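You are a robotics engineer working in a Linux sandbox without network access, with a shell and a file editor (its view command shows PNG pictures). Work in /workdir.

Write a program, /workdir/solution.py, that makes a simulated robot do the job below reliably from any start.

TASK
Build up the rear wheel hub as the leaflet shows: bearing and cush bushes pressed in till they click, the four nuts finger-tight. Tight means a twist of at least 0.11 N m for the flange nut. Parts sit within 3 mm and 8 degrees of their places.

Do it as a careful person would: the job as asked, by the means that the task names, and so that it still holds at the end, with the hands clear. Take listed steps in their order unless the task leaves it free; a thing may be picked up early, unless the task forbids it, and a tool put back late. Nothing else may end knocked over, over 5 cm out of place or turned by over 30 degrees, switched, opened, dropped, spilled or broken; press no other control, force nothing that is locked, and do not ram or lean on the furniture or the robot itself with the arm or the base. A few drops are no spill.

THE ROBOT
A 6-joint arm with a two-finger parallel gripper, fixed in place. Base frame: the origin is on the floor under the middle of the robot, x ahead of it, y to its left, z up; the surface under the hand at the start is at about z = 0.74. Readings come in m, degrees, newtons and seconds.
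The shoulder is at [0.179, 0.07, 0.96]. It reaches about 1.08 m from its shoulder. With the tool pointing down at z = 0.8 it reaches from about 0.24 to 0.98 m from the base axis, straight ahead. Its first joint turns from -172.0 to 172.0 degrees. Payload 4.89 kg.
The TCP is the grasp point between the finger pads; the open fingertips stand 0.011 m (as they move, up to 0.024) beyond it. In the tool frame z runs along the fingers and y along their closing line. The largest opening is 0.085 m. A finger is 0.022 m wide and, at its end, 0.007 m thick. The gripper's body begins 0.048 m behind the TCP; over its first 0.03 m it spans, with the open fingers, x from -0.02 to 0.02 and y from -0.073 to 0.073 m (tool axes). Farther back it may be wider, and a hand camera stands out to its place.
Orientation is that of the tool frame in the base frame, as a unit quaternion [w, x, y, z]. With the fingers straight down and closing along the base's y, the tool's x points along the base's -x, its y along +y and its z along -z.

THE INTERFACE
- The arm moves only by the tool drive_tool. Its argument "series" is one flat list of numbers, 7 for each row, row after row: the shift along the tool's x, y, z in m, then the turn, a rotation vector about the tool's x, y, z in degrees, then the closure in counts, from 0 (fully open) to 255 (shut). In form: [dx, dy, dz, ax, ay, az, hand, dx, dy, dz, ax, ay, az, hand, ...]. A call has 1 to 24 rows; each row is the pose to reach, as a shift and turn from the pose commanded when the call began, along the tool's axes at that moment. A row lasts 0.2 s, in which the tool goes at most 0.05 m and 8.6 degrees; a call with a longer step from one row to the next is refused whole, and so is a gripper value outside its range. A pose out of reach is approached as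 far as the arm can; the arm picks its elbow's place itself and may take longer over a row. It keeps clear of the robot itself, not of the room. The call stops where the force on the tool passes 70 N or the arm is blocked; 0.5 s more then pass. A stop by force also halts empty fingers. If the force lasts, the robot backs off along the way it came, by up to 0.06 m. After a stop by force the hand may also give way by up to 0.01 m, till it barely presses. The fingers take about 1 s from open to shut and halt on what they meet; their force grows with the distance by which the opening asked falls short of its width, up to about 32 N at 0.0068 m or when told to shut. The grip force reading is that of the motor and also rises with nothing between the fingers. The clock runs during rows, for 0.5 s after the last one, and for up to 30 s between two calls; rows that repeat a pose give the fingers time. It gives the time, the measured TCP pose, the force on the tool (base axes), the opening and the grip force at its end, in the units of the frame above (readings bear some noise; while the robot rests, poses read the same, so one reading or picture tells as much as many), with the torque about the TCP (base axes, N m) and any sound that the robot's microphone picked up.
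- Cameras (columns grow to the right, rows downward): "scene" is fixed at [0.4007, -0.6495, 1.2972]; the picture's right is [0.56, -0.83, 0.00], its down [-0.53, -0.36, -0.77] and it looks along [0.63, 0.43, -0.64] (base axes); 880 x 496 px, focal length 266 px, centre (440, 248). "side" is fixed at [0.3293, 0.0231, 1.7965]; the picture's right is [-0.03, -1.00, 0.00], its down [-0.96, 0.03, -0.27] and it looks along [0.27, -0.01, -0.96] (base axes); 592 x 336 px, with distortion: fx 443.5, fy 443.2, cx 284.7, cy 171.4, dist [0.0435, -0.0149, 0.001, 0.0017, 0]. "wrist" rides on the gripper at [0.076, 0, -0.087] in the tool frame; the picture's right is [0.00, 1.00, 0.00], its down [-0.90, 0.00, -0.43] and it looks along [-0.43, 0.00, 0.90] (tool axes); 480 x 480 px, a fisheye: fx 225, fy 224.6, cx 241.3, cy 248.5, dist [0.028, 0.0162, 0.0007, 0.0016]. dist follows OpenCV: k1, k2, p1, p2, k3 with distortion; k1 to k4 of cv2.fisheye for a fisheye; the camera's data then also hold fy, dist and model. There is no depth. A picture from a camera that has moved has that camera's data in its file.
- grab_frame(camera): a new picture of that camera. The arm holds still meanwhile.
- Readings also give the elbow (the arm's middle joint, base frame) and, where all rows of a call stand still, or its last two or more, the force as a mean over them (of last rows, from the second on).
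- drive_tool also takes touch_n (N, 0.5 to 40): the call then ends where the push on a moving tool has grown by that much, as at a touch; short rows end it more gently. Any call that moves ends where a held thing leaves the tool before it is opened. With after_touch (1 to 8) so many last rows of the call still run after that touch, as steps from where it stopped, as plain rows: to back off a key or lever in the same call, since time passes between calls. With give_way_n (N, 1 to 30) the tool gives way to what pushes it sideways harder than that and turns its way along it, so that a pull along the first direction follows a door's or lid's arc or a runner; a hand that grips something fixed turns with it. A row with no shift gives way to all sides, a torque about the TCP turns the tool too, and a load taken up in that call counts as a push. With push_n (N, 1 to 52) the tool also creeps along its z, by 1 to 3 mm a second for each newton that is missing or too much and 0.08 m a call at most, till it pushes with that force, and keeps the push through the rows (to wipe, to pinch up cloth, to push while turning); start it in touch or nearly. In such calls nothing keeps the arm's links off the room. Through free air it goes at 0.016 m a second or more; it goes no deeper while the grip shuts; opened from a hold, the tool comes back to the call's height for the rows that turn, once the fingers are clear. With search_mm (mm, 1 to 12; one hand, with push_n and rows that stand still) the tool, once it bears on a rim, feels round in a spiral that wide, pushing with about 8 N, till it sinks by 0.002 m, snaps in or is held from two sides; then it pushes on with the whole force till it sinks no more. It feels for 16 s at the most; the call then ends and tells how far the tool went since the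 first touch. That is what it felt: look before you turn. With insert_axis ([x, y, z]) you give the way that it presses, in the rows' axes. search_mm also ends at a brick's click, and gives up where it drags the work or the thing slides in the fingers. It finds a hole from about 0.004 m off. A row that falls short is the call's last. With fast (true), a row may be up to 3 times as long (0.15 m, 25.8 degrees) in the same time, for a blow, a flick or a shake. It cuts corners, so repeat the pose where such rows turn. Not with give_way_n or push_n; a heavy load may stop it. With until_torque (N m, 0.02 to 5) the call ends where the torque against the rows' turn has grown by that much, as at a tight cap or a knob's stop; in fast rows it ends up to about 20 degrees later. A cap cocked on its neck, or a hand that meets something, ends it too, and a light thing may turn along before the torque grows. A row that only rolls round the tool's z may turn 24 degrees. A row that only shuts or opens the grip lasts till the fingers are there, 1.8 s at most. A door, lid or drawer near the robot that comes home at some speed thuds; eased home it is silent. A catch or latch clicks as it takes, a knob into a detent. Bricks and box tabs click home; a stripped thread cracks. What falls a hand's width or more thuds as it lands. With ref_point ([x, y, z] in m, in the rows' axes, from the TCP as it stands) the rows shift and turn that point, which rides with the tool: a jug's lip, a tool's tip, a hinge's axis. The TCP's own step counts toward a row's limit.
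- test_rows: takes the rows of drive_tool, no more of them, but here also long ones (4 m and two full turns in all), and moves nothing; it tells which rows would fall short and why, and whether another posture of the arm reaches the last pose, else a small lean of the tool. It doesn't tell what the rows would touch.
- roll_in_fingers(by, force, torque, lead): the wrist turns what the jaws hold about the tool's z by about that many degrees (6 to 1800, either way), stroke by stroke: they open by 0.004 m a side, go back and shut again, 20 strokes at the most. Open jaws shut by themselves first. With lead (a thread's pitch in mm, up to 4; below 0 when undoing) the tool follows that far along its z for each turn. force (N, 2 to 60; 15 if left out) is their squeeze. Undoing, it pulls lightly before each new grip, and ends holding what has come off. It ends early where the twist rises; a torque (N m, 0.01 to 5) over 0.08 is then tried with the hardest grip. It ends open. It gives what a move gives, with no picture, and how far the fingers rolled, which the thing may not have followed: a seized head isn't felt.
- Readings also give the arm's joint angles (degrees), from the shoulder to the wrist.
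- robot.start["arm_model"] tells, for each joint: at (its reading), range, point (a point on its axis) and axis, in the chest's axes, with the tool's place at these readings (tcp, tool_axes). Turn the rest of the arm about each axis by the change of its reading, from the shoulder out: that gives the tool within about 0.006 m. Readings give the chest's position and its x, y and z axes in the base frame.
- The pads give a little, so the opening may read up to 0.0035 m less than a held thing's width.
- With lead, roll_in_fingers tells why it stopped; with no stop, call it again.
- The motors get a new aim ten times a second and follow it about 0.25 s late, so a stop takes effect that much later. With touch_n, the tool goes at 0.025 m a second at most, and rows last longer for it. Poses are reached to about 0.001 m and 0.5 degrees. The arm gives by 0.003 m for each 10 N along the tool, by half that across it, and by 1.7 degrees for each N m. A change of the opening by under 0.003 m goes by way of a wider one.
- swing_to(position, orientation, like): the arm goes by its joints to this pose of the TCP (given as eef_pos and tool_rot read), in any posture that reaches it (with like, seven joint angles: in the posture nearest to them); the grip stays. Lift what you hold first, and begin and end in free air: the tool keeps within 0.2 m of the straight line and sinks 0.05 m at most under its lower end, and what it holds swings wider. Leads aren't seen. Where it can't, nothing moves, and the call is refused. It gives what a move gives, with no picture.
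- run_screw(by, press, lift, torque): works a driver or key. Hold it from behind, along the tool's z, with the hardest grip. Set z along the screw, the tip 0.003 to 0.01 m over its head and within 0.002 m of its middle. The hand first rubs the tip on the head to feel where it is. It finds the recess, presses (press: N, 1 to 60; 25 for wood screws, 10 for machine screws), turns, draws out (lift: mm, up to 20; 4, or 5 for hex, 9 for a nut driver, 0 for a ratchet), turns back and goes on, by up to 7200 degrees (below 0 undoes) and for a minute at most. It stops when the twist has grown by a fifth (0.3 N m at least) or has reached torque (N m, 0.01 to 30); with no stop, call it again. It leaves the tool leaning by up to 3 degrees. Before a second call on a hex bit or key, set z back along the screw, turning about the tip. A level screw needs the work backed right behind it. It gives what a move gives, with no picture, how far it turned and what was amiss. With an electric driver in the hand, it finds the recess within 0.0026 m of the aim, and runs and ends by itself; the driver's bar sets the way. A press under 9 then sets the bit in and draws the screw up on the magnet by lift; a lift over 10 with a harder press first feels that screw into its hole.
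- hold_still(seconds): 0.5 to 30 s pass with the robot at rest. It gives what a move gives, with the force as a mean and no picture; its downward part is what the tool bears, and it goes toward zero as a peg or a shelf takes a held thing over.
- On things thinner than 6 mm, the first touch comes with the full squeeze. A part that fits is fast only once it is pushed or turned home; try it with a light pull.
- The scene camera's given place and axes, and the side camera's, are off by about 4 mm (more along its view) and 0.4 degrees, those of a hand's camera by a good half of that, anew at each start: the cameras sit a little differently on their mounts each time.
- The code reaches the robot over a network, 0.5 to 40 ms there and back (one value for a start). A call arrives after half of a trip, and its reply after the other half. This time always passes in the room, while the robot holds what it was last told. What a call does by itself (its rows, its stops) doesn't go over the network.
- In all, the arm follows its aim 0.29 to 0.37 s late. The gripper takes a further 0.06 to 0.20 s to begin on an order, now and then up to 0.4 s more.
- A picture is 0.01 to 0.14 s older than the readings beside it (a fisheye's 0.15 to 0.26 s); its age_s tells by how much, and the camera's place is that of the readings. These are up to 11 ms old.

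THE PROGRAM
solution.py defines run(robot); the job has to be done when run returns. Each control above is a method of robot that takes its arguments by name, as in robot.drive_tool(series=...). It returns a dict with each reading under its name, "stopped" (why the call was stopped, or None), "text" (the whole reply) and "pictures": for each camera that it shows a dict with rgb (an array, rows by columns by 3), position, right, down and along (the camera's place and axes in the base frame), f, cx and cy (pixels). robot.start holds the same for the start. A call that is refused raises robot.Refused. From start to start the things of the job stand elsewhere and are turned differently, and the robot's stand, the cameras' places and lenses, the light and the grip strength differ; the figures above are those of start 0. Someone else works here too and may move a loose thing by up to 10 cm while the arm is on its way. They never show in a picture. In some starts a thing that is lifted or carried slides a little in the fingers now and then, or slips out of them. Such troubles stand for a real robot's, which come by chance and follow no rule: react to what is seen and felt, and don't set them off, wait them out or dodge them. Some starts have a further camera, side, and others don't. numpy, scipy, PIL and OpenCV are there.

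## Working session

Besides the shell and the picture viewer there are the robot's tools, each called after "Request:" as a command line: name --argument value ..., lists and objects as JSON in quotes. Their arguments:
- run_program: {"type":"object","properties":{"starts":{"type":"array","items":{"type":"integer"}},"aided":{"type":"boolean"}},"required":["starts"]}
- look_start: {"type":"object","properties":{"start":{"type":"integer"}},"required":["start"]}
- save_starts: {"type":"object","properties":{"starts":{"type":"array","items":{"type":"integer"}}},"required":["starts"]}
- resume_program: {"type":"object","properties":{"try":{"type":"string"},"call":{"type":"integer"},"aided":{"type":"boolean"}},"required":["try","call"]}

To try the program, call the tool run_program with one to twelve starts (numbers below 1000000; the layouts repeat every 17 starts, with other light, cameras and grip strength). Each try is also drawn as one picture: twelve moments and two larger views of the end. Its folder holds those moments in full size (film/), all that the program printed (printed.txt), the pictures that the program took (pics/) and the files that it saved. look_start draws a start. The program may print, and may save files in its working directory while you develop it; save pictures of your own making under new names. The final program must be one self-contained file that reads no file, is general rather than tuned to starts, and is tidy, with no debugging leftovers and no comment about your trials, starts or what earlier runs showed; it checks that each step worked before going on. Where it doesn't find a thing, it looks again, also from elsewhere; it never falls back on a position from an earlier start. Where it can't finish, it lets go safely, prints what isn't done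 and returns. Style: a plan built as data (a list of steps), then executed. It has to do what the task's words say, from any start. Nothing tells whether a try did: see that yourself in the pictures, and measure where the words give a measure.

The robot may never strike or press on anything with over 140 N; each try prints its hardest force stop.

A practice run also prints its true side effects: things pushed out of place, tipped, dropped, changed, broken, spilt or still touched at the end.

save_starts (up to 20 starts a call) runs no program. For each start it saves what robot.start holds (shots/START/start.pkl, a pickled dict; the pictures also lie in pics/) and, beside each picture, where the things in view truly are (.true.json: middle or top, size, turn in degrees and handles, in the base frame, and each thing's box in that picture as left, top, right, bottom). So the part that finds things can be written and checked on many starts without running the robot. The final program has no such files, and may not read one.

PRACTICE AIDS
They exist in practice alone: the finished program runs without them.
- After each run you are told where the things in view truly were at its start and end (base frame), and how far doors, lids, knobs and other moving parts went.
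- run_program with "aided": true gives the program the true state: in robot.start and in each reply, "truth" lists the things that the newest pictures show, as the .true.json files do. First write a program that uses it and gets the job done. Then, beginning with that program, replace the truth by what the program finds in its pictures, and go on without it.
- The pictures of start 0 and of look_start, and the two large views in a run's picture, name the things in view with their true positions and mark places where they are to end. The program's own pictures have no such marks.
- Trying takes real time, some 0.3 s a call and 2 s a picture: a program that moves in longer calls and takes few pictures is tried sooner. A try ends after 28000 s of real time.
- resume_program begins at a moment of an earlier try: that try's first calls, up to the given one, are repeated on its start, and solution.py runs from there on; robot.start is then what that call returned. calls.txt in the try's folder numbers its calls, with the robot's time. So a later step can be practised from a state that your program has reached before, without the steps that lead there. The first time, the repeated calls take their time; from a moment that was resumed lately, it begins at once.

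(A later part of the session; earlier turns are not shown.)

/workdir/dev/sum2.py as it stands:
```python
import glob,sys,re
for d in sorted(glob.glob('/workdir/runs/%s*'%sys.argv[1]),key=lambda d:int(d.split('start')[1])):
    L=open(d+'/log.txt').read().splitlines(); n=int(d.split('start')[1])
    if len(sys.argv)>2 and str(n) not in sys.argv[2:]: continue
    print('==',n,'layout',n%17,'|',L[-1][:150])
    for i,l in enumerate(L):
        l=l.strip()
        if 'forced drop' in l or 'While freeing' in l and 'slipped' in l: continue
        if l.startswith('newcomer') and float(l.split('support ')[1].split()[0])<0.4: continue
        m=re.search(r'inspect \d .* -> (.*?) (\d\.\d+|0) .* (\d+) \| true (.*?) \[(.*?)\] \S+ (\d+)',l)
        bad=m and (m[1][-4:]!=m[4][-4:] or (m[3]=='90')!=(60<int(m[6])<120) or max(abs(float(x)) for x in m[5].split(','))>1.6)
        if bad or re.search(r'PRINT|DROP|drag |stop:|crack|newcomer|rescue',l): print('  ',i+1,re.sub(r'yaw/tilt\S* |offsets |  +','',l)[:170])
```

Request:
run_program --starts '[18,19,20,21,22,23,24,25,26,27,28,29]' --aided true

```text
start 18: the program ran to its end; ended at 2010 s after 1018 calls; force stops 0; side effects: none; picture: runs/047_start18/film.png
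truly, at the start (base frame, m): distance tube middle [0.345, -0.835, 0.762], turned -142.0 degrees; sprocket carrier middle [0.39, -0.728, 0.761], turned -157.0 degrees; bright drive sprocket middle [0.546, -0.267, 0.757], turned -147.0 degrees; axle collar middle [0.593, -0.592, 0.75], turned 72.0 degrees; wheel bearing middle [0.626, -0.554, 0.746], turned -49.0 degrees; cush bush middle [0.232, -0.407, 0.752], turned -166.0 degrees; cush bush middle [0.261, -0.569, 0.752], turned -154.0 degrees; cush bush middle [0.347, -0.605, 0.752], turned 66.0 degrees; cush bush middle [0.336, -0.509, 0.752], turned -43.0 degrees; flange nut middle [0.778, -0.259, 0.746], turned -86.0 degrees; flange nut middle [0.608, -0.463, 0.746], turned -24.0 degrees; flange nut middle [0.366, -0.43, 0.746], turned -46.0 degrees; flange nut middle [0.658, -0.42, 0.746], turned -58.0 degrees; sprocket board middle [0.546, -0.267, 0.747], turned -147.0 degrees; indicator bulb middle [0.75, -0.007, 0.762], turned -135.0 degrees
truly, at the end (base frame, m): distance tube middle [0.488, -0.517, 0.793], turned -68.0 degrees; sprocket carrier middle [0.488, -0.516, 0.833], turned -136.0 degrees; bright drive sprocket middle [0.489, -0.517, 0.841], turned -136.0 degrees; axle collar middle [0.488, -0.517, 0.852], turned -92.0 degrees; wheel bearing middle [0.488, -0.516, 0.822], turned 8.0 degrees; cush bush middle [0.514, -0.49, 0.818], turned -130.0 degrees; cush bush middle [0.462, -0.542, 0.818], turned 148.0 degrees; cush bush middle [0.462, -0.49, 0.818], turned 1.0 degrees; cush bush middle [0.514, -0.542, 0.818], turned -45.0 degrees; flange nut middle [0.488, -0.559, 0.85], turned -70.0 degrees; flange nut middle [0.445, -0.516, 0.85], turned 32.0 degrees; flange nut middle [0.531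, -0.517, 0.85], turned -30.0 degrees; flange nut middle [0.488, -0.473, 0.85], turned -150.0 degrees; sprocket board middle [0.546, -0.267, 0.747], turned -147.0 degrees; hub leaflet middle [0.666, -0.731, 0.873], turned -135.0 degrees
distance tube: the distance tube has slid in the fingers
bearing: the arm was stopped: forced drop
While freeing the hand: the bearing has slipped out of the fingers
cush bush 1: the arm was stopped: forced drop
While freeing the hand: the cush bush has slipped out of the fingers
cush bush 2: the arm was stopped: forced drop
While freeing the hand: the cush bush has slipped out of the fingers
sprocket carrier: the arm was stopped: forced drop
While freeing the hand: the sprocket carrier has slipped out of the fingers
flange nut 1: the arm was stopped: forced drop
While freeing the hand: the flange nut has slipped out of the fingers
axle collar: the arm was stopped: forced drop
While freeing the hand: the axle collar has slipped out of the fingers
axle collar: the fallen axle collar could not be lifted

start 19: the program ran to its end; ended at 2398 s after 1243 calls; force stops 0; side effects: none; picture: runs/047_start19/film.png
truly, at the start (base frame, m): distance tube middle [0.774, -0.214, 0.762], turned -150.0 degrees; sprocket carrier middle [0.885, -0.233, 0.761], turned -69.0 degrees; bright drive sprocket middle [0.708, 0.207, 0.757], turned -62.0 degrees; axle collar middle [0.749, -0.153, 0.75], turned 135.0 degrees; wheel bearing middle [0.94, -0.111, 0.746], turned 96.0 degrees; cush bush middle [0.644, -0.232, 0.752], turned -23.0 degrees; cush bush middle [0.951, -0.042, 0.752], turned -23.0 degrees; cush bush middle [0.658, 0.029, 0.752], turned 4.0 degrees; cush bush middle [0.808, -0.388, 0.752], turned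 90.0 degrees; flange nut middle [0.908, 0.079, 0.746], turned -124.0 degrees; flange nut middle [0.867, 0.257, 0.746], turned 140.0 degrees; flange nut middle [0.904, 0.132, 0.746], turned 63.0 degrees; flange nut middle [0.865, 0.204, 0.746], turned 39.0 degrees; sprocket board middle [0.708, 0.207, 0.747], turned -62.0 degrees
truly, at the end (base frame, m): distance tube middle [0.81, -0.02, 0.793], turned -96.0 degrees; sprocket carrier middle [0.81, -0.02, 0.833], turned -91.0 degrees; bright drive sprocket middle [0.811, -0.019, 0.841], turned -91.0 degrees; axle collar middle [0.622, -0.019, 0.75], turned 11.0 degrees; wheel bearing middle [0.81, -0.02, 0.822], turned 100.0 degrees; cush bush middle [0.773, -0.02, 0.818], turned 68.0 degrees; cush bush middle [0.847, -0.02, 0.818], turned -34.0 degrees; cush bush middle [0.81, 0.017, 0.818], turned -43.0 degrees; cush bush middle [0.81, -0.057, 0.818], turned 44.0 degrees; flange nut middle [0.841, 0.01, 0.85], turned -102.0 degrees; flange nut middle [0.84, -0.051, 0.85], turned -105.0 degrees; flange nut middle [0.779, -0.05, 0.85], turned 54.0 degrees; flange nut middle [0.78, 0.011, 0.85], turned -43.0 degrees; sprocket board middle [0.708, 0.207, 0.747], turned -62.0 degrees; hub leaflet middle [1.091, -0.02, 0.873], turned -90.0 degrees
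distance tube: the arm was stopped: forced drop
While freeing the hand: the distance tube has slipped out of the fingers
cush bush 3: the arm was stopped: forced drop
While freeing the hand: the cush bush has slipped out of the fingers
cush bush 4: the arm was stopped: forced drop
While freeing the hand: the cush bush has slipped out of the fingers
sprocket carrier: the arm was stopped: forced drop
While freeing the hand: the sprocket carrier has slipped out of the fingers
flange nut 1: the arm was stopped: forced drop
While freeing the hand: the flange nut has slipped out of the fingers
flange nut 4: the arm was stopped: forced drop
While freeing the hand: the flange nut has slipped out of the fingers
flange nut 4: the arm was stopped: stopped in row 11: the held thing left the tool; the commanded pose is now the measured one
While freeing the hand: the flange nut has slipped out of the fingers
axle collar: the arm was stopped: forced drop
While freeing the hand: the axle collar has slipped out of the fingers
axle collar: the axle collar has slid in the fingers
axle collar: the axle collar has slid in the fingers
axle collar: the axle collar has slid in the fingers
axle collar: the axle collar has slid in the fingers
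axle collar: the axle collar has slid in the fingers
axle collar: the axle collar has slid in the fingers
axle collar: the axle collar has slid in the fingers
axle collar: the axle collar has slid in the fingers
axle collar: the axle collar has slid in the fingers
axle collar: the axle collar has slid in the fingers
axle collar: the axle collar has slid in the fingers
axle collar: the axle collar has slid in the fingers
axle collar: the axle collar has slid in the fingers
Stopped at axle collar: too many tries have failed. Not done: axle collar, bushes home at the end.

start 20: the program ran to its end; ended at 1928 s after 977 calls; force stops 0; side effects: none; picture: runs/047_start20/film.png
truly, at the start (base frame, m): distance tube middle [0.437, -0.33, 0.762], turned 15.0 degrees; sprocket carrier middle [0.427, -0.629, 0.761], turned -111.0 degrees; bright drive sprocket middle [0.661, -0.298, 0.757], turned -136.0 degrees; axle collar middle [0.284, -0.554, 0.75], turned -64.0 degrees; wheel bearing middle [0.391, -0.418, 0.746], turned -87.0 degrees; cush bush middle [0.387, -0.311, 0.752], turned -8.0 degrees; cush bush middle [0.308, -0.728, 0.752], turned 7.0 degrees; cush bush middle [0.59, -0.565, 0.752], turned -142.0 degrees; cush bush middle [0.22, -0.433, 0.752], turned 138.0 degrees; flange nut middle [0.889, -0.432, 0.746], turned 147.0 degrees; flange nut middle [0.921, -0.308, 0.746], turned 25.0 degrees; flange nut middle [0.66, -0.486, 0.746], turned -21.0 degrees; flange nut middle [0.543, -0.341, 0.746], turned 56.0 degrees; sprocket board middle [0.661, -0.298, 0.747], turned -136.0 degrees
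truly, at the end (base frame, m): distance tube middle [0.524, -0.481, 0.793], turned 109.0 degrees; sprocket carrier middle [0.523, -0.481, 0.833], turned -136.0 degrees; bright drive sprocket middle [0.523, -0.481, 0.841], turned -135.0 degrees; axle collar middle [0.523, -0.481, 0.852], turned 37.0 degrees; wheel bearing middle [0.523, -0.481, 0.822], turned -149.0 degrees; cush bush middle [0.549, -0.455, 0.818], turned 47.0 degrees; cush bush middle [0.497, -0.507, 0.818], turned -54.0 degrees; cush bush middle [0.549, -0.507, 0.818], turned -152.0 degrees; cush bush middle [0.497, -0.455, 0.818], turned 115.0 degrees; flange nut middle [0.524, -0.438, 0.85], turned 149.0 degrees; flange nut middle [0.523, -0.524, 0.85], turned -91.0 degrees; flange nut middle [0.566, -0.481, 0.85], turned 147.0 degrees; flange nut middle [0.48, -0.48, 0.85], turned 149.0 degrees; sprocket board middle [0.661, -0.298, 0.747], turned -136.0 degrees; hub leaflet middle [0.738, -0.668, 0.873], turned -137.0 degrees
cush bush 2: the arm was stopped: forced drop
While freeing the hand: the cush bush has slipped out of the fingers
cush bush 3: the cush bush is not where it was seen
cush bush 3: the arm was stopped: forced drop
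While freeing the hand: the cush bush has slipped out of the fingers
cush bush 3: it does not go in
sprocket carrier: the arm was stopped: forced drop
While freeing the hand: the sprocket carrier has slipped out of the fingers
sprocket carrier: it does not go in
axle collar: the arm was stopped: forced drop
While freeing the hand: the axle collar has slipped out of the fingers

start 21: the program ran to its end; ended at 1509 s after 792 calls; force stops 0; side effects: none; picture: runs/047_start21/film.png
truly, at the start (base frame, m): distance tube middle [0.28, -0.616, 0.762], turned -9.0 degrees; sprocket carrier middle [0.238, -0.731, 0.761], turned -110.0 degrees; bright drive sprocket middle [0.545, -0.441, 0.757], turned -127.0 degrees; axle collar middle [0.029, -0.604, 0.75], turned -44.0 degrees; wheel bearing middle [0.126, -0.824, 0.746], turned -142.0 degrees; cush bush middle [0.338, -0.684, 0.752], turned -79.0 degrees; cush bush middle [0.29, -0.847, 0.752], turned -152.0 degrees; cush bush middle [0.487, -0.703, 0.752], turned 100.0 degrees; cush bush middle [0.163, -0.632, 0.752], turned -5.0 degrees; flange nut middle [0.801, -0.502, 0.746], turned 8.0 degrees; flange nut middle [0.72, -0.395, 0.746], turned -142.0 degrees; flange nut middle [0.295, -0.535, 0.746], turned -178.0 degrees; flange nut middle [0.427, -0.726, 0.746], turned -58.0 degrees
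truly, at the end (base frame, m): distance tube middle [0.417, -0.587, 0.793], turned 74.0 degrees; sprocket carrier middle [0.417, -0.587, 0.833], turned -136.0 degrees; bright drive sprocket middle [0.417, -0.588, 0.841], turned -136.0 degrees; axle collar middle [0.417, -0.587, 0.852], turned -110.0 degrees; wheel bearing middle [0.417, -0.587, 0.822], turned 151.0 degrees; cush bush middle [0.443, -0.561, 0.818], turned -180.0 degrees; cush bush middle [0.391, -0.613, 0.818], turned 144.0 degrees; cush bush middle [0.443, -0.613, 0.818], turned 91.0 degrees; cush bush middle [0.391, -0.561, 0.818], turned -106.0 degrees; flange nut middle [0.418, -0.544, 0.85], turned -114.0 degrees; flange nut middle [0.417, -0.63, 0.85], turned -30.0 degrees; flange nut middle [0.46, -0.588, 0.85], turned 89.0 degrees; flange nut middle [0.374, -0.587, 0.85], turned -87.0 degrees; sprocket board middle [0.545, -0.441, 0.747], turned -127.0 degrees; hub leaflet middle [0.648, -0.732, 0.873], turned -133.0 degrees
cush bush 2: the arm was stopped: forced drop
While freeing the hand: the cush bush has slipped out of the fingers
cush bush 3: the arm was stopped: stopped in row 12: the held thing left the tool; the commanded pose is now the measured one
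While freeing the hand: the cush bush has slipped out of the fingers
sprocket carrier: the arm was stopped: forced drop
While freeing the hand: the sprocket carrier has slipped out of the fingers
flange nut 4: the arm was stopped: forced drop
While freeing the hand: the flange nut has slipped out of the fingers

start 22: the program ran to its end; ended at 1198 s after 627 calls; force stops 0; side effects: none; picture: runs/047_start22/film.png
truly, at the start (base frame, m): distance tube middle [0.523, -0.625, 0.762], turned -41.0 degrees; sprocket carrier middle [0.363, -0.562, 0.761], turned -38.0 degrees; bright drive sprocket middle [0.723, -0.327, 0.757], turned -132.0 degrees; axle collar middle [0.189, -0.639, 0.75], turned -82.0 degrees; wheel bearing middle [0.376, -0.708, 0.746], turned 55.0 degrees; cush bush middle [0.41, -0.379, 0.752], turned -94.0 degrees; cush bush middle [0.581, -0.283, 0.752], turned 121.0 degrees; cush bush middle [0.324, -0.295, 0.752], turned 110.0 degrees; cush bush middle [0.284, -0.637, 0.752], turned -81.0 degrees; flange nut middle [0.698, -0.492, 0.746], turned 126.0 degrees; flange nut middle [0.461, -0.315, 0.746], turned 37.0 degrees; flange nut middle [0.453, -0.504, 0.746], turned 46.0 degrees; flange nut middle [0.449, -0.417, 0.746], turned -40.0 degrees; blue-ringed bright gear middle [0.237, -0.753, 0.748], turned -135.0 degrees; red-ringed dark gear middle [0.301, -0.817, 0.748], turned -135.0 degrees
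truly, at the end (base frame, m): distance tube middle [0.558, -0.445, 0.793], turned 44.0 degrees; sprocket carrier middle [0.559, -0.446, 0.833], turned -46.0 degrees; bright drive sprocket middle [0.559, -0.446, 0.841], turned 134.0 degrees; axle collar middle [0.189, -0.639, 0.75], turned -82.0 degrees; wheel bearing middle [0.559, -0.445, 0.822], turned -11.0 degrees; cush bush middle [0.585, -0.472, 0.818], turned -168.0 degrees; cush bush middle [0.532, -0.419, 0.818], turned 16.0 degrees; cush bush middle [0.585, -0.419, 0.818], turned 46.0 degrees; cush bush middle [0.532, -0.472, 0.818], turned -146.0 degrees; flange nut middle [0.698, -0.492, 0.746], turned 126.0 degrees; flange nut middle [0.602, -0.446, 0.85], turned -31.0 degrees; flange nut middle [0.453, -0.504, 0.746], turned 46.0 degrees; flange nut middle [0.516, -0.445, 0.85], turned -67.0 degrees; sprocket board middle [0.723, -0.327, 0.747], turned -132.0 degrees; hub leaflet middle [0.768, -0.641, 0.873], turned -135.0 degrees
cush bush 3: the arm was stopped: forced drop
While freeing the hand: the cush bush has slipped out of the fingers
cush bush 3: the fallen cush bush could not be lifted
sprocket: the arm was stopped: forced drop
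While freeing the hand: the sprocket has slipped out of the fingers
sprocket: the sprocket has slid in the fingers
flange nut 2: the arm was stopped: forced drop
While freeing the hand: the flange nut has slipped out of the fingers
Stopped at flange nut 2: it does not get tight. Not done: flange nut 2, flange nut 3, flange nut 4, bushes home under the nuts, axle collar, bushes home at the end.

start 23: the program ran to its end; ended at 4167 s after 2019 calls; force stops 0; side effects: none; picture: runs/047_start23/film.png
truly, at the start (base frame, m): distance tube middle [0.43, -0.427, 0.762], turned 36.0 degrees; sprocket carrier middle [0.362, -0.779, 0.761], turned -141.0 degrees; bright drive sprocket middle [0.544, -0.345, 0.757], turned -140.0 degrees; axle collar middle [0.566, -0.61, 0.75], turned -116.0 degrees; wheel bearing middle [0.231, -0.597, 0.746], turned 56.0 degrees; cush bush middle [0.465, -0.741, 0.752], turned -173.0 degrees; cush bush middle [0.099, -0.557, 0.752], turned -157.0 degrees; cush bush middle [0.247, -0.43, 0.752], turned 98.0 degrees; cush bush middle [0.337, -0.633, 0.752], turned 172.0 degrees; flange nut middle [0.741, -0.361, 0.746], turned -142.0 degrees; flange nut middle [0.58, -0.482, 0.746], turned -129.0 degrees; flange nut middle [0.555, -0.654, 0.746], turned 48.0 degrees; flange nut middle [0.341, -0.408, 0.746], turned 137.0 degrees; sprocket board middle [0.544, -0.345, 0.747], turned -140.0 degrees; indicator bulb middle [0.714, -0.042, 0.762], turned -135.0 degrees
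truly, at the end (base frame, m): distance tube middle [0.452, -0.552, 0.793], turned 120.0 degrees; sprocket carrier middle [0.452, -0.552, 0.833], turned -135.0 degrees; bright drive sprocket middle [0.452, -0.551, 0.841], turned 135.0 degrees; axle collar middle [0.452, -0.552, 0.852], turned 2.0 degrees; wheel bearing middle [0.453, -0.552, 0.822], turned -16.0 degrees; cush bush middle [0.479, -0.525, 0.818], turned 120.0 degrees; cush bush middle [0.426, -0.578, 0.818], turned 133.0 degrees; cush bush middle [0.479, -0.578, 0.818], turned -124.0 degrees; cush bush middle [0.426, -0.525, 0.818], turned 178.0 degrees; flange nut middle [0.452, -0.595, 0.85], turned -148.0 degrees; flange nut middle [0.409, -0.551, 0.85], turned -170.0 degrees; flange nut middle [0.453, -0.509, 0.85], turned 152.0 degrees; flange nut middle [0.495, -0.552, 0.85], turned -132.0 degrees; sprocket board middle [0.564, -0.317, 0.747], turned -134.0 degrees; hub leaflet middle [0.719, -0.676, 0.873], turned -134.0 degrees
bearing: the bearing has slid in the fingers
cush bush 1: the cush bush is not where it was seen
cush bush 1: the arm was stopped: forced drop
While freeing the hand: the cush bush has slipped out of the fingers
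cush bush 3: the arm was stopped: forced drop
While freeing the hand: the cush bush has slipped out of the fingers
sprocket carrier: the arm was stopped: forced drop
While freeing the hand: the sprocket carrier has slipped out of the fingers
sprocket: the arm was stopped: forced drop
While freeing the hand: the sprocket has slipped out of the fingers
sprocket: the arm was stopped: stopped in row 17: the held thing left the tool; the commanded pose is now the measured one
While freeing the hand: the sprocket has slipped out of the fingers
flange nut 1: the arm was stopped: forced drop
While freeing the hand: the flange nut has slipped out of the fingers
flange nut 1: the fingers missed the flange nut
flange nut 1: it has come off its stud
flange nut 1: it does not go in
flange nut 1: it does not go in
flange nut 1: it does not go in
flange nut 1: it does not go in
flange nut 1: it does not go in
flange nut 1: it has come off its stud
flange nut 1: the arm was stopped: stopped in row 22: the held thing left the tool; the commanded pose is now the measured one
While freeing the hand: the flange nut has slipped out of the fingers
flange nut 3: the fingers missed the flange nut
flange nut 3: the fingers missed the flange nut
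flange nut 4: the arm was stopped: forced drop
While freeing the hand: the flange nut has slipped out of the fingers
flange nut 4: the flange nut has slipped out of the fingers
flange nut 4: it has come off its stud
flange nut 4: it does not go in
flange nut 4: it does not go in
flange nut 4: it does not go in
flange nut 4: it does not go in
flange nut 4: it does not go in
flange nut 4: it does not go in
flange nut 4: it does not go in
While freeing the hand: the arm was stopped: stopped in row 12: the held thing left the tool; the commanded pose is now the measured one
While freeing the hand: the flange nut has slipped out of the fingers

start 24: the program ran to its end; ended at 1920 s after 946 calls; force stops 0; side effects: none; picture: runs/047_start24/film.png
truly, at the start (base frame, m): distance tube middle [0.365, -0.484, 0.762], turned 122.0 degrees; sprocket carrier middle [0.368, -0.754, 0.761], turned -144.0 degrees; bright drive sprocket middle [0.562, -0.356, 0.757], turned -126.0 degrees; axle collar middle [0.518, -0.666, 0.75], turned -165.0 degrees; wheel bearing middle [0.564, -0.59, 0.746], turned -36.0 degrees; cush bush middle [0.409, -0.414, 0.752], turned -28.0 degrees; cush bush middle [0.249, -0.842, 0.752], turned -161.0 degrees; cush bush middle [0.241, -0.777, 0.752], turned -122.0 degrees; cush bush middle [0.195, -0.85, 0.752], turned -114.0 degrees; flange nut middle [0.791, -0.347, 0.746], turned 40.0 degrees; flange nut middle [0.683, -0.51, 0.746], turned 46.0 degrees; flange nut middle [0.691, -0.28, 0.746], turned -52.0 degrees; flange nut middle [0.724, -0.335, 0.746], turned 14.0 degrees
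truly, at the end (base frame, m): distance tube middle [0.452, -0.552, 0.793], turned -90.0 degrees; sprocket carrier middle [0.452, -0.552, 0.833], turned -135.0 degrees; bright drive sprocket middle [0.453, -0.552, 0.841], turned 135.0 degrees; axle collar middle [0.452, -0.551, 0.852], turned -106.0 degrees; wheel bearing middle [0.453, -0.552, 0.822], turned -37.0 degrees; cush bush middle [0.479, -0.578, 0.818], turned 151.0 degrees; cush bush middle [0.426, -0.525, 0.818], turned -153.0 degrees; cush bush middle [0.479, -0.525, 0.818], turned 173.0 degrees; cush bush middle [0.426, -0.578, 0.818], turned -178.0 degrees; flange nut middle [0.452, -0.595, 0.85], turned -127.0 degrees; flange nut middle [0.495, -0.552, 0.85], turned 22.0 degrees; flange nut middle [0.452, -0.509, 0.85], turned -7.0 degrees; flange nut middle [0.409, -0.552, 0.85], turned -161.0 degrees; sprocket board middle [0.564, -0.353, 0.747], turned -126.0 degrees; hub leaflet middle [0.707, -0.7, 0.873], turned -137.0 degrees
cush bush 1: the arm was stopped: forced drop
While freeing the hand: the cush bush has slipped out of the fingers
cush bush 3: the arm was stopped: forced drop
While freeing the hand: the cush bush has slipped out of the fingers
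sprocket: the arm was stopped: forced drop
While freeing the hand: the sprocket has slipped out of the fingers
flange nut 2: the arm was stopped: forced drop
While freeing the hand: the flange nut has slipped out of the fingers
flange nut 2: the flange nut has slipped out of the fingers
flange nut 4: the arm was stopped: forced drop
While freeing the hand: the flange nut has slipped out of the fingers
flange nut 4: the fallen flange nut could not be lifted

start 25: the program ran to its end; ended at 3385 s after 1538 calls; force stops 0; side effects: none; picture: runs/047_start25/film.png
truly, at the start (base frame, m): distance tube middle [0.574, -0.674, 0.762], turned 161.0 degrees; sprocket carrier middle [0.428, -0.77, 0.761], turned -134.0 degrees; bright drive sprocket middle [0.638, -0.397, 0.757], turned -128.0 degrees; axle collar middle [0.408, -0.597, 0.75], turned -29.0 degrees; wheel bearing middle [0.395, -0.661, 0.746], turned 54.0 degrees; cush bush middle [0.23, -0.67, 0.752], turned -70.0 degrees; cush bush middle [0.296, -0.66, 0.752], turned -142.0 degrees; cush bush middle [0.302, -0.801, 0.752], turned 12.0 degrees; cush bush middle [0.313, -0.542, 0.752], turned -14.0 degrees; flange nut middle [0.757, -0.481, 0.746], turned 103.0 degrees; flange nut middle [0.495, -0.657, 0.746], turned -175.0 degrees; flange nut middle [0.663, -0.588, 0.746], turned 31.0 degrees; flange nut middle [0.771, -0.321, 0.746], turned -32.0 degrees; indicator bulb middle [0.785, -0.042, 0.762], turned -135.0 degrees; sprocket board middle [0.638, -0.397, 0.747], turned -128.0 degrees; stop lamp bulb middle [0.824, -0.004, 0.765], turned -135.0 degrees
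truly, at the end (base frame, m): distance tube middle [0.523, -0.551, 0.793], turned -107.0 degrees; sprocket carrier middle [0.523, -0.552, 0.833], turned -135.0 degrees; bright drive sprocket middle [0.523, -0.552, 0.841], turned -134.0 degrees; axle collar middle [0.523, -0.551, 0.852], turned -75.0 degrees; wheel bearing middle [0.523, -0.552, 0.822], turned 59.0 degrees; cush bush middle [0.497, -0.525, 0.818], turned -135.0 degrees; cush bush middle [0.549, -0.525, 0.818], turned 169.0 degrees; cush bush middle [0.497, -0.578, 0.818], turned -62.0 degrees; cush bush middle [0.549, -0.578, 0.818], turned -78.0 degrees; flange nut middle [0.523, -0.595, 0.85], turned 154.0 degrees; flange nut middle [0.566, -0.552, 0.85], turned -88.0 degrees; flange nut middle [0.48, -0.552, 0.85], turned 92.0 degrees; flange nut middle [0.523, -0.509, 0.85], turned 27.0 degrees; sprocket board middle [0.638, -0.397, 0.747], turned -128.0 degrees; hub leaflet middle [0.703, -0.753, 0.873], turned -131.0 degrees
cush bush 2: the arm was stopped: forced drop
While freeing the hand: the cush bush has slipped out of the fingers
flange nut 1: the arm was stopped: forced drop
While freeing the hand: the flange nut has slipped out of the fingers
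flange nut 1: the fallen flange nut could not be lifted
flange nut 1: the fallen flange nut could not be lifted
flange nut 1: the fallen flange nut could not be lifted
flange nut 1: the fallen flange nut could not be lifted
flange nut 1: the fallen flange nut could not be lifted
flange nut 1: the fingers missed the flange nut
flange nut 2: the fingers missed the flange nut
flange nut 3: the arm was stopped: forced drop
While freeing the hand: the flange nut has slipped out of the fingers
flange nut 3: the arm was stopped: stopped in row 6: the held thing left the tool; the commanded pose is now the measured one
While freeing the hand: the flange nut has slipped out of the fingers
flange nut 3: the fingers missed the flange nut
flange nut 3: the arm was stopped: stopped in row 6: the held thing left the tool; the commanded pose is now the measured one
While freeing the hand: the flange nut has slipped out of the fingers
flange nut 3: the flange nut has slid in the fingers
flange nut 4: the flange nut is not where it was seen
flange nut 4: the arm was stopped: forced drop
While freeing the hand: the flange nut has slipped out of the fingers
flange nut 4: the fallen flange nut could not be lifted
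flange nut 4: the fallen flange nut could not be lifted
flange nut 4: the fingers missed the flange nut
flange nut 4: the arm was stopped: stopped in row 22: the held thing left the tool; the commanded pose is now the measured one
While freeing the hand: the flange nut has slipped out of the fingers
flange nut 4: the flange nut has slid in the fingers
axle collar: the arm was stopped: forced drop
While freeing the hand: the axle collar has slipped out of the fingers

start 26: the program ran to its end; ended at 3064 s after 1347 calls; force stops 0; side effects: none; picture: runs/047_start26/film.png
truly, at the start (base frame, m): distance tube middle [0.479, -0.356, 0.762], turned -106.0 degrees; sprocket carrier middle [0.736, -0.247, 0.761], turned -93.0 degrees; bright drive sprocket middle [0.545, 0.137, 0.757], turned -93.0 degrees; axle collar middle [0.808, -0.155, 0.75], turned -175.0 degrees; wheel bearing middle [0.503, -0.014, 0.746], turned 63.0 degrees; cush bush middle [0.589, -0.486, 0.752], turned 138.0 degrees; cush bush middle [0.642, -0.241, 0.752], turned 47.0 degrees; cush bush middle [0.678, -0.394, 0.752], turned -19.0 degrees; cush bush middle [0.815, -0.397, 0.752], turned -71.0 degrees; flange nut middle [0.716, 0.055, 0.746], turned -90.0 degrees; flange nut middle [0.807, -0.065, 0.746], turned 110.0 degrees; flange nut middle [0.7, 0.137, 0.746], turned -87.0 degrees; flange nut middle [0.5, -0.207, 0.746], turned 51.0 degrees
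truly, at the end (base frame, m): distance tube middle [0.66, -0.071, 0.793], turned -61.0 degrees; sprocket carrier middle [0.66, -0.07, 0.833], turned -90.0 degrees; bright drive sprocket middle [0.66, -0.069, 0.841], turned 90.0 degrees; axle collar middle [0.66, -0.069, 0.852], turned -179.0 degrees; wheel bearing middle [0.66, -0.07, 0.822], turned -3.0 degrees; cush bush middle [0.697, -0.07, 0.818], turned 1.0 degrees; cush bush middle [0.66, -0.033, 0.818], turned -80.0 degrees; cush bush middle [0.623, -0.07, 0.818], turned -135.0 degrees; flange nut middle [0.691, -0.1, 0.85], turned -42.0 degrees; flange nut middle [0.63, -0.1, 0.85], turned 53.0 degrees; flange nut middle [0.63, -0.04, 0.85], turned -167.0 degrees; flange nut middle [0.69, -0.039, 0.85], turned 134.0 degrees; sprocket board middle [0.545, 0.137, 0.747], turned -93.0 degrees; hub leaflet middle [0.934, -0.083, 0.873], turned -90.0 degrees
distance tube: the arm was stopped: forced drop
While freeing the hand: the distance tube has slipped out of the fingers
cush bush 1: the arm was stopped: forced drop
While freeing the hand: the cush bush has slipped out of the fingers
sprocket carrier: the arm was stopped: forced drop
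While freeing the hand: the sprocket carrier has slipped out of the fingers
sprocket: the arm was stopped: forced drop
While freeing the hand: the sprocket has slipped out of the fingers
sprocket: the fallen sprocket could not be lifted
sprocket: the fallen sprocket could not be lifted
sprocket: the fallen sprocket could not be lifted
sprocket: the fallen sprocket could not be lifted
sprocket: the fallen sprocket could not be lifted
sprocket: the fallen sprocket could not be lifted
sprocket: the fallen sprocket could not be lifted
sprocket: the fallen sprocket could not be lifted
sprocket: the arm was stopped: stopped in row 19: the held thing left the tool; the commanded pose is now the measured one
While freeing the hand: the sprocket has slipped out of the fingers
flange nut 1: the hand cannot get at the flange nut
flange nut 1: the hand cannot get at the flange nut
flange nut 2: the hand cannot get at the flange nut
flange nut 2: the flange nut is not where it was seen
flange nut 2: the arm was stopped: forced drop
While freeing the hand: the flange nut has slipped out of the fingers
flange nut 4: the arm was stopped: forced drop
While freeing the hand: the flange nut has slipped out of the fingers
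flange nut 4: the fallen flange nut could not be lifted
flange nut 4: the fallen flange nut could not be lifted
flange nut 4: the arm was stopped: stopped in row 21: the held thing left the tool; the commanded pose is now the measured one
While freeing the hand: the flange nut has slipped out of the fingers

start 27: the program ran to its end; ended at 1895 s after 964 calls; force stops 0; side effects: none; picture: runs/047_start27/film.png
truly, at the start (base frame, m): distance tube middle [0.519, -0.534, 0.762], turned 45.0 degrees; sprocket carrier middle [0.358, -0.861, 0.761], turned -120.0 degrees; bright drive sprocket middle [0.662, -0.496, 0.757], turned -135.0 degrees; axle collar middle [0.108, -0.867, 0.75], turned -174.0 degrees; wheel bearing middle [0.241, -0.736, 0.746], turned 20.0 degrees; cush bush middle [0.469, -0.787, 0.752], turned -83.0 degrees; cush bush middle [0.253, -0.65, 0.752], turned 136.0 degrees; cush bush middle [0.4, -0.503, 0.752], turned -43.0 degrees; cush bush middle [0.335, -0.701, 0.752], turned -165.0 degrees; flange nut middle [0.596, -0.668, 0.746], turned -128.0 degrees; flange nut middle [0.57, -0.713, 0.746], turned 29.0 degrees; flange nut middle [0.745, -0.585, 0.746], turned -107.0 degrees; flange nut middle [0.802, -0.655, 0.746], turned 100.0 degrees; red-ringed bright gear middle [0.011, -0.923, 0.748], turned -135.0 degrees
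truly, at the end (base frame, m): distance tube middle [0.452, -0.622, 0.793], turned -30.0 degrees; sprocket carrier middle [0.453, -0.623, 0.833], turned -45.0 degrees; bright drive sprocket middle [0.453, -0.622, 0.841], turned -135.0 degrees; axle collar middle [0.453, -0.622, 0.852], turned 123.0 degrees; wheel bearing middle [0.453, -0.622, 0.822], turned -45.0 degrees; cush bush middle [0.479, -0.596, 0.818], turned -135.0 degrees; cush bush middle [0.426, -0.596, 0.818], turned -132.0 degrees; cush bush middle [0.479, -0.648, 0.818], turned -145.0 degrees; cush bush middle [0.426, -0.648, 0.818], turned -135.0 degrees; flange nut middle [0.41, -0.622, 0.85], turned 87.0 degrees; flange nut middle [0.496, -0.623, 0.85], turned -29.0 degrees; flange nut middle [0.452, -0.666, 0.85], turned 60.0 degrees; flange nut middle [0.453, -0.58, 0.85], turned -30.0 degrees; sprocket board middle [0.662, -0.496, 0.747], turned -135.0 degrees; hub leaflet middle [0.633, -0.843, 0.873], turned -136.0 degrees
cush bush 1: the arm was stopped: forced drop
While freeing the hand: the cush bush has slipped out of the fingers
cush bush 1: the cush bush is not where it was seen
cush bush 3: the arm was stopped: forced drop
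While freeing the hand: the cush bush has slipped out of the fingers
sprocket carrier: the arm was stopped: forced drop
While freeing the hand: the sprocket carrier has slipped out of the fingers
flange nut 2: the arm was stopped: forced drop
While freeing the hand: the flange nut has slipped out of the fingers
flange nut 2: the fallen flange nut could not be lifted
flange nut 4: the arm was stopped: forced drop
While freeing the hand: the flange nut has slipped out of the fingers

start 28: the program ran to its end; ended at 2482 s after 1141 calls; force stops 0; side effects: none; picture: runs/047_start28/film.png
truly, at the start (base frame, m): distance tube middle [0.746, 0.387, 0.762], turned -171.0 degrees; sprocket carrier middle [0.939, 0.215, 0.761], turned -50.0 degrees; bright drive sprocket middle [0.517, 0.397, 0.757], turned -34.0 degrees; axle collar middle [0.777, 0.243, 0.75], turned -64.0 degrees; wheel bearing middle [1.089, 0.239, 0.746], turned -37.0 degrees; cush bush middle [0.688, 0.092, 0.752], turned 174.0 degrees; cush bush middle [0.811, 0.068, 0.752], turned -157.0 degrees; cush bush middle [0.799, 0.417, 0.752], turned 126.0 degrees; cush bush middle [0.796, 0.345, 0.752], turned -89.0 degrees; flange nut middle [0.418, 0.492, 0.746], turned -19.0 degrees; flange nut middle [0.699, 0.74, 0.746], turned 118.0 degrees; flange nut middle [0.587, 0.671, 0.746], turned 7.0 degrees; flange nut middle [0.573, 0.226, 0.746], turned -38.0 degrees; sprocket board middle [0.517, 0.397, 0.747], turned -34.0 degrees
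truly, at the end (base frame, m): distance tube middle [0.693, 0.311, 0.793], turned 165.0 degrees; sprocket carrier middle [0.693, 0.311, 0.833], turned -135.0 degrees; bright drive sprocket middle [0.693, 0.312, 0.841], turned -45.0 degrees; axle collar middle [0.693, 0.311, 0.852], turned -97.0 degrees; wheel bearing middle [0.693, 0.311, 0.822], turned 135.0 degrees; cush bush middle [0.667, 0.285, 0.818], turned -103.0 degrees; cush bush middle [0.719, 0.285, 0.818], turned -45.0 degrees; cush bush middle [0.719, 0.337, 0.818], turned 119.0 degrees; cush bush middle [0.667, 0.337, 0.818], turned -88.0 degrees; flange nut middle [0.736, 0.311, 0.85], turned -60.0 degrees; flange nut middle [0.693, 0.268, 0.85], turned 124.0 degrees; flange nut middle [0.65, 0.311, 0.85], turned 61.0 degrees; flange nut middle [0.693, 0.354, 0.85], turned -56.0 degrees; sprocket board middle [0.517, 0.397, 0.747], turned -34.0 degrees; hub leaflet middle [0.941, 0.464, 0.873], turned -46.0 degrees
bearing: the arm was stopped: forced drop
While freeing the hand: the bearing has slipped out of the fingers
cush bush 3: the arm was stopped: forced drop
While freeing the hand: the cush bush has slipped out of the fingers
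cush bush 4: the cush bush has slipped out of the fingers
sprocket carrier: the arm was stopped: forced drop
While freeing the hand: the sprocket carrier has slipped out of the fingers
flange nut 1: the arm was stopped: forced drop
While freeing the hand: the flange nut has slipped out of the fingers
flange nut 1: the flange nut has slid in the fingers
flange nut 3: the arm was stopped: forced drop
While freeing the hand: the flange nut has slipped out of the fingers
flange nut 3: the arm was stopped: stopped in row 2: the held thing left the tool; the commanded pose is now the measured one
While freeing the hand: the flange nut has slipped out of the fingers
flange nut 3: the fingers missed the flange nut
flange nut 3: the flange nut is not where it was seen
flange nut 3: the fingers missed the flange nut
axle collar: the arm was stopped: stopped in row 8: the held thing left the tool; the commanded pose is now the measured one
While freeing the hand: the axle collar has slipped out of the fingers

start 29: the program ran to its end; ended at 1939 s after 861 calls; force stops 0; side effects: none; picture: runs/047_start29/film.png
truly, at the start (base frame, m): distance tube middle [0.632, -0.073, 0.762], turned 117.0 degrees; sprocket carrier middle [0.847, -0.154, 0.761], turned 89.0 degrees; bright drive sprocket middle [0.701, 0.246, 0.757], turned -110.0 degrees; axle collar middle [0.938, 0.116, 0.75], turned -8.0 degrees; wheel bearing middle [0.912, -0.315, 0.746], turned 155.0 degrees; cush bush middle [0.842, -0.249, 0.752], turned 17.0 degrees; cush bush middle [0.758, -0.141, 0.752], turned -35.0 degrees; cush bush middle [0.73, -0.317, 0.752], turned 12.0 degrees; cush bush middle [0.762, -0.252, 0.752], turned 79.0 degrees; flange nut middle [0.948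, 0.069, 0.746], turned -104.0 degrees; flange nut middle [0.94, 0.03, 0.746], turned 133.0 degrees; flange nut middle [0.872, 0.335, 0.746], turned 89.0 degrees; flange nut middle [0.65, 0.075, 0.746], turned 120.0 degrees; sprocket board middle [0.701, 0.246, 0.747], turned -110.0 degrees
truly, at the end (base frame, m): distance tube middle [0.81, 0.03, 0.793], turned 31.0 degrees; sprocket carrier middle [0.811, 0.03, 0.836], turned 90.0 degrees; bright drive sprocket middle [0.847, 0.075, 0.835], turned 171.0 degrees; axle collar middle [0.938, 0.116, 0.75], turned -8.0 degrees; wheel bearing middle [0.81, 0.03, 0.822], turned 92.0 degrees; cush bush middle [0.81, 0.067, 0.818], turned -46.0 degrees; cush bush middle [0.847, 0.03, 0.818], turned 163.0 degrees; cush bush middle [0.81, -0.007, 0.818], turned -49.0 degrees; cush bush middle [0.773, 0.03, 0.818], turned 136.0 degrees; flange nut middle [0.948, 0.069, 0.746], turned -104.0 degrees; flange nut middle [0.94, 0.03, 0.746], turned 133.0 degrees; flange nut middle [0.872, 0.335, 0.746], turned 89.0 degrees; flange nut middle [0.65, 0.075, 0.746], turned 120.0 degrees; sprocket board middle [0.701, 0.246, 0.747], turned -110.0 degrees; hub leaflet middle [1.087, -0.036, 0.873], turned -87.0 degrees
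distance tube: the arm was stopped: forced drop
While freeing the hand: the distance tube has slipped out of the fingers
cush bush 1: the arm was stopped: forced drop
While freeing the hand: the cush bush has slipped out of the fingers
cush bush 3: the arm was stopped: forced drop
While freeing the hand: the cush bush has slipped out of the fingers
sprocket: the arm was stopped: forced drop
While freeing the hand: the sprocket has slipped out of the fingers
sprocket: the fallen sprocket could not be lifted
sprocket: the fallen part has only been shifted
sprocket: the fallen part has only been shifted
sprocket: the fallen part has only been shifted
sprocket: the fallen part has only been shifted
sprocket: the fallen part has only been shifted
sprocket: the fallen part has only been shifted
sprocket: the fallen part has only been shifted
sprocket: the fallen part has only been shifted
sprocket: the fallen part has only been shifted
sprocket: the fallen part has only been shifted
sprocket: the fallen part has only been shifted
sprocket: the fallen part has only been shifted
Stopped at sprocket: too many tries have failed. Not done: sprocket, flange nut 1, flange nut 2, flange nut 3, flange nut 4, bushes home under the nuts, axle collar, bushes home at the end.
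```

```bash
cd /workdir; python3 dev/sum2.py 047 19 22 29 | awk '!seen[substr($0,index($0,$2))]++' | cut -c1-175
```

```text
== 19 layout 2 |  2398 #1242 end clicks 5 [('tube', [0.81, -0.02, 0.793], 180), ('llar', [0.622, -0.019, 0.75], 180)]
   9 DROP distance tube [-33.2, -178.2] height 189.5
   15 newcomer distance tube [-18.9, -223.0] 10.9 lean 82 support 1.96 | true distance tube [0.7, 0.1, 1.9] 90
   55 DROP cush bush [-135.4, -166.8] height 190.7
   61 newcomer cush bush [-158.2, -213.9] 12.7 lean 16 support 1.03 | true cush bush [0.4, 1.5, 0.8] 0
   76 DROP cush bush [-1.8, -112.0] height 190.6
   82 newcomer cush bush [0.1, -151.9] 11.6 lean 0 support 2.55 | true cush bush [-0.2, 0.2, -0.4] 0
   99 DROP sprocket carrier [1.1, 2.2] height 149.8
   105 newcomer sprocket carrier [0.2, -0.1] 89.4 lean 1 support 2.92 | true sprocket carrier [0.2, 0.0, -3.5] 0
   123 DROP flange nut [40.1, 41.0] height 190.0
   129 newcomer flange nut [73.1, 72.0] 30.2 lean 63 support 0.78 | true flange nut [-1.8, 1.0, 4.3] 0
   131 948 #487 rescue [-132.0.0.] opening 0.032 short [-1.0, 1.1, -0.9]
   222 DROP flange nut [58.3, 278.0] height 148.6
   233 DROP flange nut [46.2, 151.9] height 190.4
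   234 stop: stopped in row 11: the held thing left the tool; the commanded pose is now the measured on at 1544.7 [856.4, 132.0, 930.5]
   235 PRINT flange nut 4: the arm was stopped: stopped in row 11: the held thing left the tool; the commanded pose is now the measured one
   240 newcomer flange nut [53.0, 261.6] 6.6 lean 85 support 1.34 | true flange nut [0.4, -1.4, 0.7] 0
   278 DROP axle collar [-60.2, -132.4] height 147.7
   284 newcomer axle collar [-41.4, -124.9] 9.3 lean 89 support 1.96 | true axle collar [0.4, 0.3, -0.7] 90
   292 PRINT axle collar: the axle collar has slid in the fingers
   416 PRINT Stopped at axle collar: too many tries have failed. Not done: axle collar, bushes home at the end.
== 22 layout 5 |  1198 #626 end clicks 5 [('llar', [0.189, -0.639, 0.75], 0), (' nut', [0.698, -0.492, 0.746], 0), (' nut', [0.453, -0.504, 0.746], 0)]
   39 DROP cush bush [-38.4, 0.8] height 135.6
   45 newcomer cush bush [-34.5, -8.1] 92.2 lean 87 support 2.62 | true cush bush [-1.3, -4.6, -3.8] 48
   47 388 #208 rescue [-219.0.0.] opening 0.037 short [0.1, -1.4, 1.0]
   48 DROP None [-33.5, -9.3] height 136.7
   49 stop: stopped in row 12: the held thing left the tool; the commanded pose is now the measured on at 391.6 [528.6, -428.1, 876.7]
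   50 PRINT cush bush 3: the fallen cush bush could not be lifted
   54 newcomer cush bush [-32.3, -6.2] 95.0 lean 33 support 2.68 | true cush bush [0.6, -4.7, -0.0] 45
   56 473 #239 rescue [111.0.0.] opening 0.039 short [1.1, 0.7, -0.4]
   86 DROP sprocket [22.3, 207.7] height 190.2
   97 PRINT sprocket: the sprocket has slid in the fingers
   146 DROP flange nut [-33.1, -29.7] height 155.0
   152 newcomer flange nut [-31.8, -29.6] 108.6 lean 83 support 1.68 | true flange nut [0.4, 0.5, -1.4] 0
   200 PRINT Stopped at flange nut 2: it does not get tight. Not done: flange nut 2, flange nut 3, flange nut 4, bushes home under the nuts, axle collar, bushes home at the en
== 29 layout 12 |  1939 #860 end clicks 5 [('tube', [0.81, 0.03, 0.793], 180), ('rier', [0.811, 0.03, 0.836], 5), ('cket', [0.847, 0.075, 0.835], 34), ('llar', [0.938, 
   8 DROP distance tube [-0.5, 0.3] height 190.6
   14 newcomer distance tube [5.8, 3.2] 90.9 lean 71 support 2.71 | true distance tube [1.2, 2.2, -1.2] 69
   16 194 #96 rescue [32.0.0.] opening 0.041 short [-0.6, 0.4, 1.2]
   40 DROP cush bush [34.9, -0.0] height 163.1
   46 newcomer cush bush [153.6, -78.1] 11.4 lean 84 support 2.69 | true cush bush [1.9, 0.9, 0.3] 90
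   47 newcomer cush bush [-47.9, -281.2] 15.4 lean 44 support 0.41 | true cush bush [0.2, 0.9, 3.2] 0
   75 DROP cush bush [-36.5, 1.8] height 188.3
   81 newcomer cush bush [-105.9, -103.8] 11.1 lean 7 support 2.72 | true cush bush [0.4, -0.6, -1.0] 180
   110 DROP sprocket [1.7, 48.4] height 145.5
   116 newcomer sprocket [1.0, 2.8] 120.8 lean 5 support 2.29 | true bright drive sprocket [-0.7, 0.8, 3.7] 0
   119 977 #483 rescue [-43.4.2.] opening 0.065 short [1.1, 1.2, 0.9]
   121 PRINT sprocket: the fallen sprocket could not be lifted
   125 newcomer sprocket [25.6, 37.4] 95.2 lean 15 support 1.93 | true bright drive sprocket [-10.0, -7.5, 0.1] 34
   128 1053 #513 drag Pose(place=array([0.8385, 0.0601, 0.8834]), yaw=-85.38661131554099, tilt=7.630740212430059, cant=12.95253964222236) [-0.01810.06760.] [ 0.0008 -0.0006 -0
   130 PRINT sprocket: the fallen part has only been shifted
   134 newcomer sprocket [26.7, 36.9] 95.0 lean 16 support 1.96 | true bright drive sprocket [-8.9, -8.0, -0.1] 34
   136 1133 #544 drag Pose(place=array([0.8396, 0.0596, 0.8837]), yaw=-85.4241866667778, tilt=7.630740212430059, cant=12.95253964222236) [-0.0350.06060.] [-0.0.0005 -0.0057]
   142 newcomer sprocket [25.7, 37.6] 94.8 lean 16 support 1.95 | true bright drive sprocket [-9.9, -7.4, -0.4] 34
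   144 1212 #575 drag Pose(place=array([0.8386, 0.0602, 0.8834]), yaw=-85.37603642187135, tilt=7.630740212430059, cant=12.95253964222236) [-0.01810.06760.] [-0.00050.0005 -0.0
   150 newcomer sprocket [26.7, 35.8] 93.4 lean 15 support 1.98 | true bright drive sprocket [-8.9, -9.2, -1.7] 34
   152 1291 #606 drag Pose(place=array([0.8396, 0.0584, 0.8817]), yaw=-85.50330265137706, tilt=7.630740212430059, cant=12.95253964222236) [-0.01810.06760.] [ 0.00070.0001 -0.0
   158 newcomer sprocket [27.4, 36.5] 93.8 lean 15 support 1.94 | true bright drive sprocket [-8.2, -8.4, -1.4] 34
   160 1370 #637 drag Pose(place=array([0.8443, 0.0682, 0.8816]), yaw=-130.45814590902924, tilt=-12.379605396312748, cant=8.537257632140943) [-0.0350.06060.] [ 0.00010.0003 -0
   166 newcomer sprocket [26.2, 34.7] 93.0 lean 15 support 1.95 | true bright drive sprocket [-9.4, -10.2, -2.1] 34
   168 1454 #669 drag Pose(place=array([0.8397, 0.0724, 0.8805]), yaw=79.42778109981458, tilt=6.460664808925937, cant=-13.566260370965828) [-0.0350.06060.] [-0.0001 -0.0007 -0
   174 newcomer sprocket [26.2, 35.3] 94.3 lean 16 support 1.94 | true bright drive sprocket [-9.5, -9.6, -0.8] 34
   176 1537 #701 drag Pose(place=array([0.8391, 0.058 , 0.8835]), yaw=-85.53030392775432, tilt=7.630740212430059, cant=12.95253964222236) [-0.0350.06060.] [ 0.0001 -0.0003 -0.
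   182 newcomer sprocket [28.3, 37.6] 94.7 lean 17 support 1.98 | true bright drive sprocket [-8.3, -7.3, -0.4] 33
   188 newcomer sprocket [28.1, 37.3] 94.3 lean 15 support 1.96 | true bright drive sprocket [-8.6, -7.6, -0.9] 34
   190 1693 #762 drag Pose(place=array([0.841 , 0.06, 0.8827]), yaw=-85.40558786074611, tilt=7.630740212430059, cant=12.95253964222236) [-0.0350.06060.] [-0.0004 -0.0007 -0.00
   196 newcomer sprocket [27.5, 36.5] 94.4 lean 15 support 1.94 | true bright drive sprocket [-9.1, -8.4, 0.3] 34
   198 1772 #793 drag Pose(place=array([0.8404, 0.0592, 0.8828]), yaw=-85.4565950798117, tilt=7.630740212430056, cant=12.952539642222364) [-0.0350.06060.] [-0.-0.0005 -0.0044]
   204 newcomer sprocket [27.5, 36.5] 93.6 lean 15 support 1.98 | true bright drive sprocket [-9.2, -8.4, -0.6] 34
   206 1851 #824 drag Pose(place=array([0.8404, 0.0592, 0.8818]), yaw=-85.4580672747916, tilt=7.630740212430059, cant=12.95253964222236) [-0.0350.06060.] [-0.00010.0001 -0.003
   212 newcomer sprocket [27.7, 37.1] 93.8 lean 14 support 1.96 | true bright drive sprocket [-8.9, -7.8, -0.4] 34
   216 PRINT Stopped at sprocket: too many tries have failed. Not done: sprocket, flange nut 1, flange nut 2, flange nut 3, flange nut 4, bushes home under the nuts, axle coll
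```

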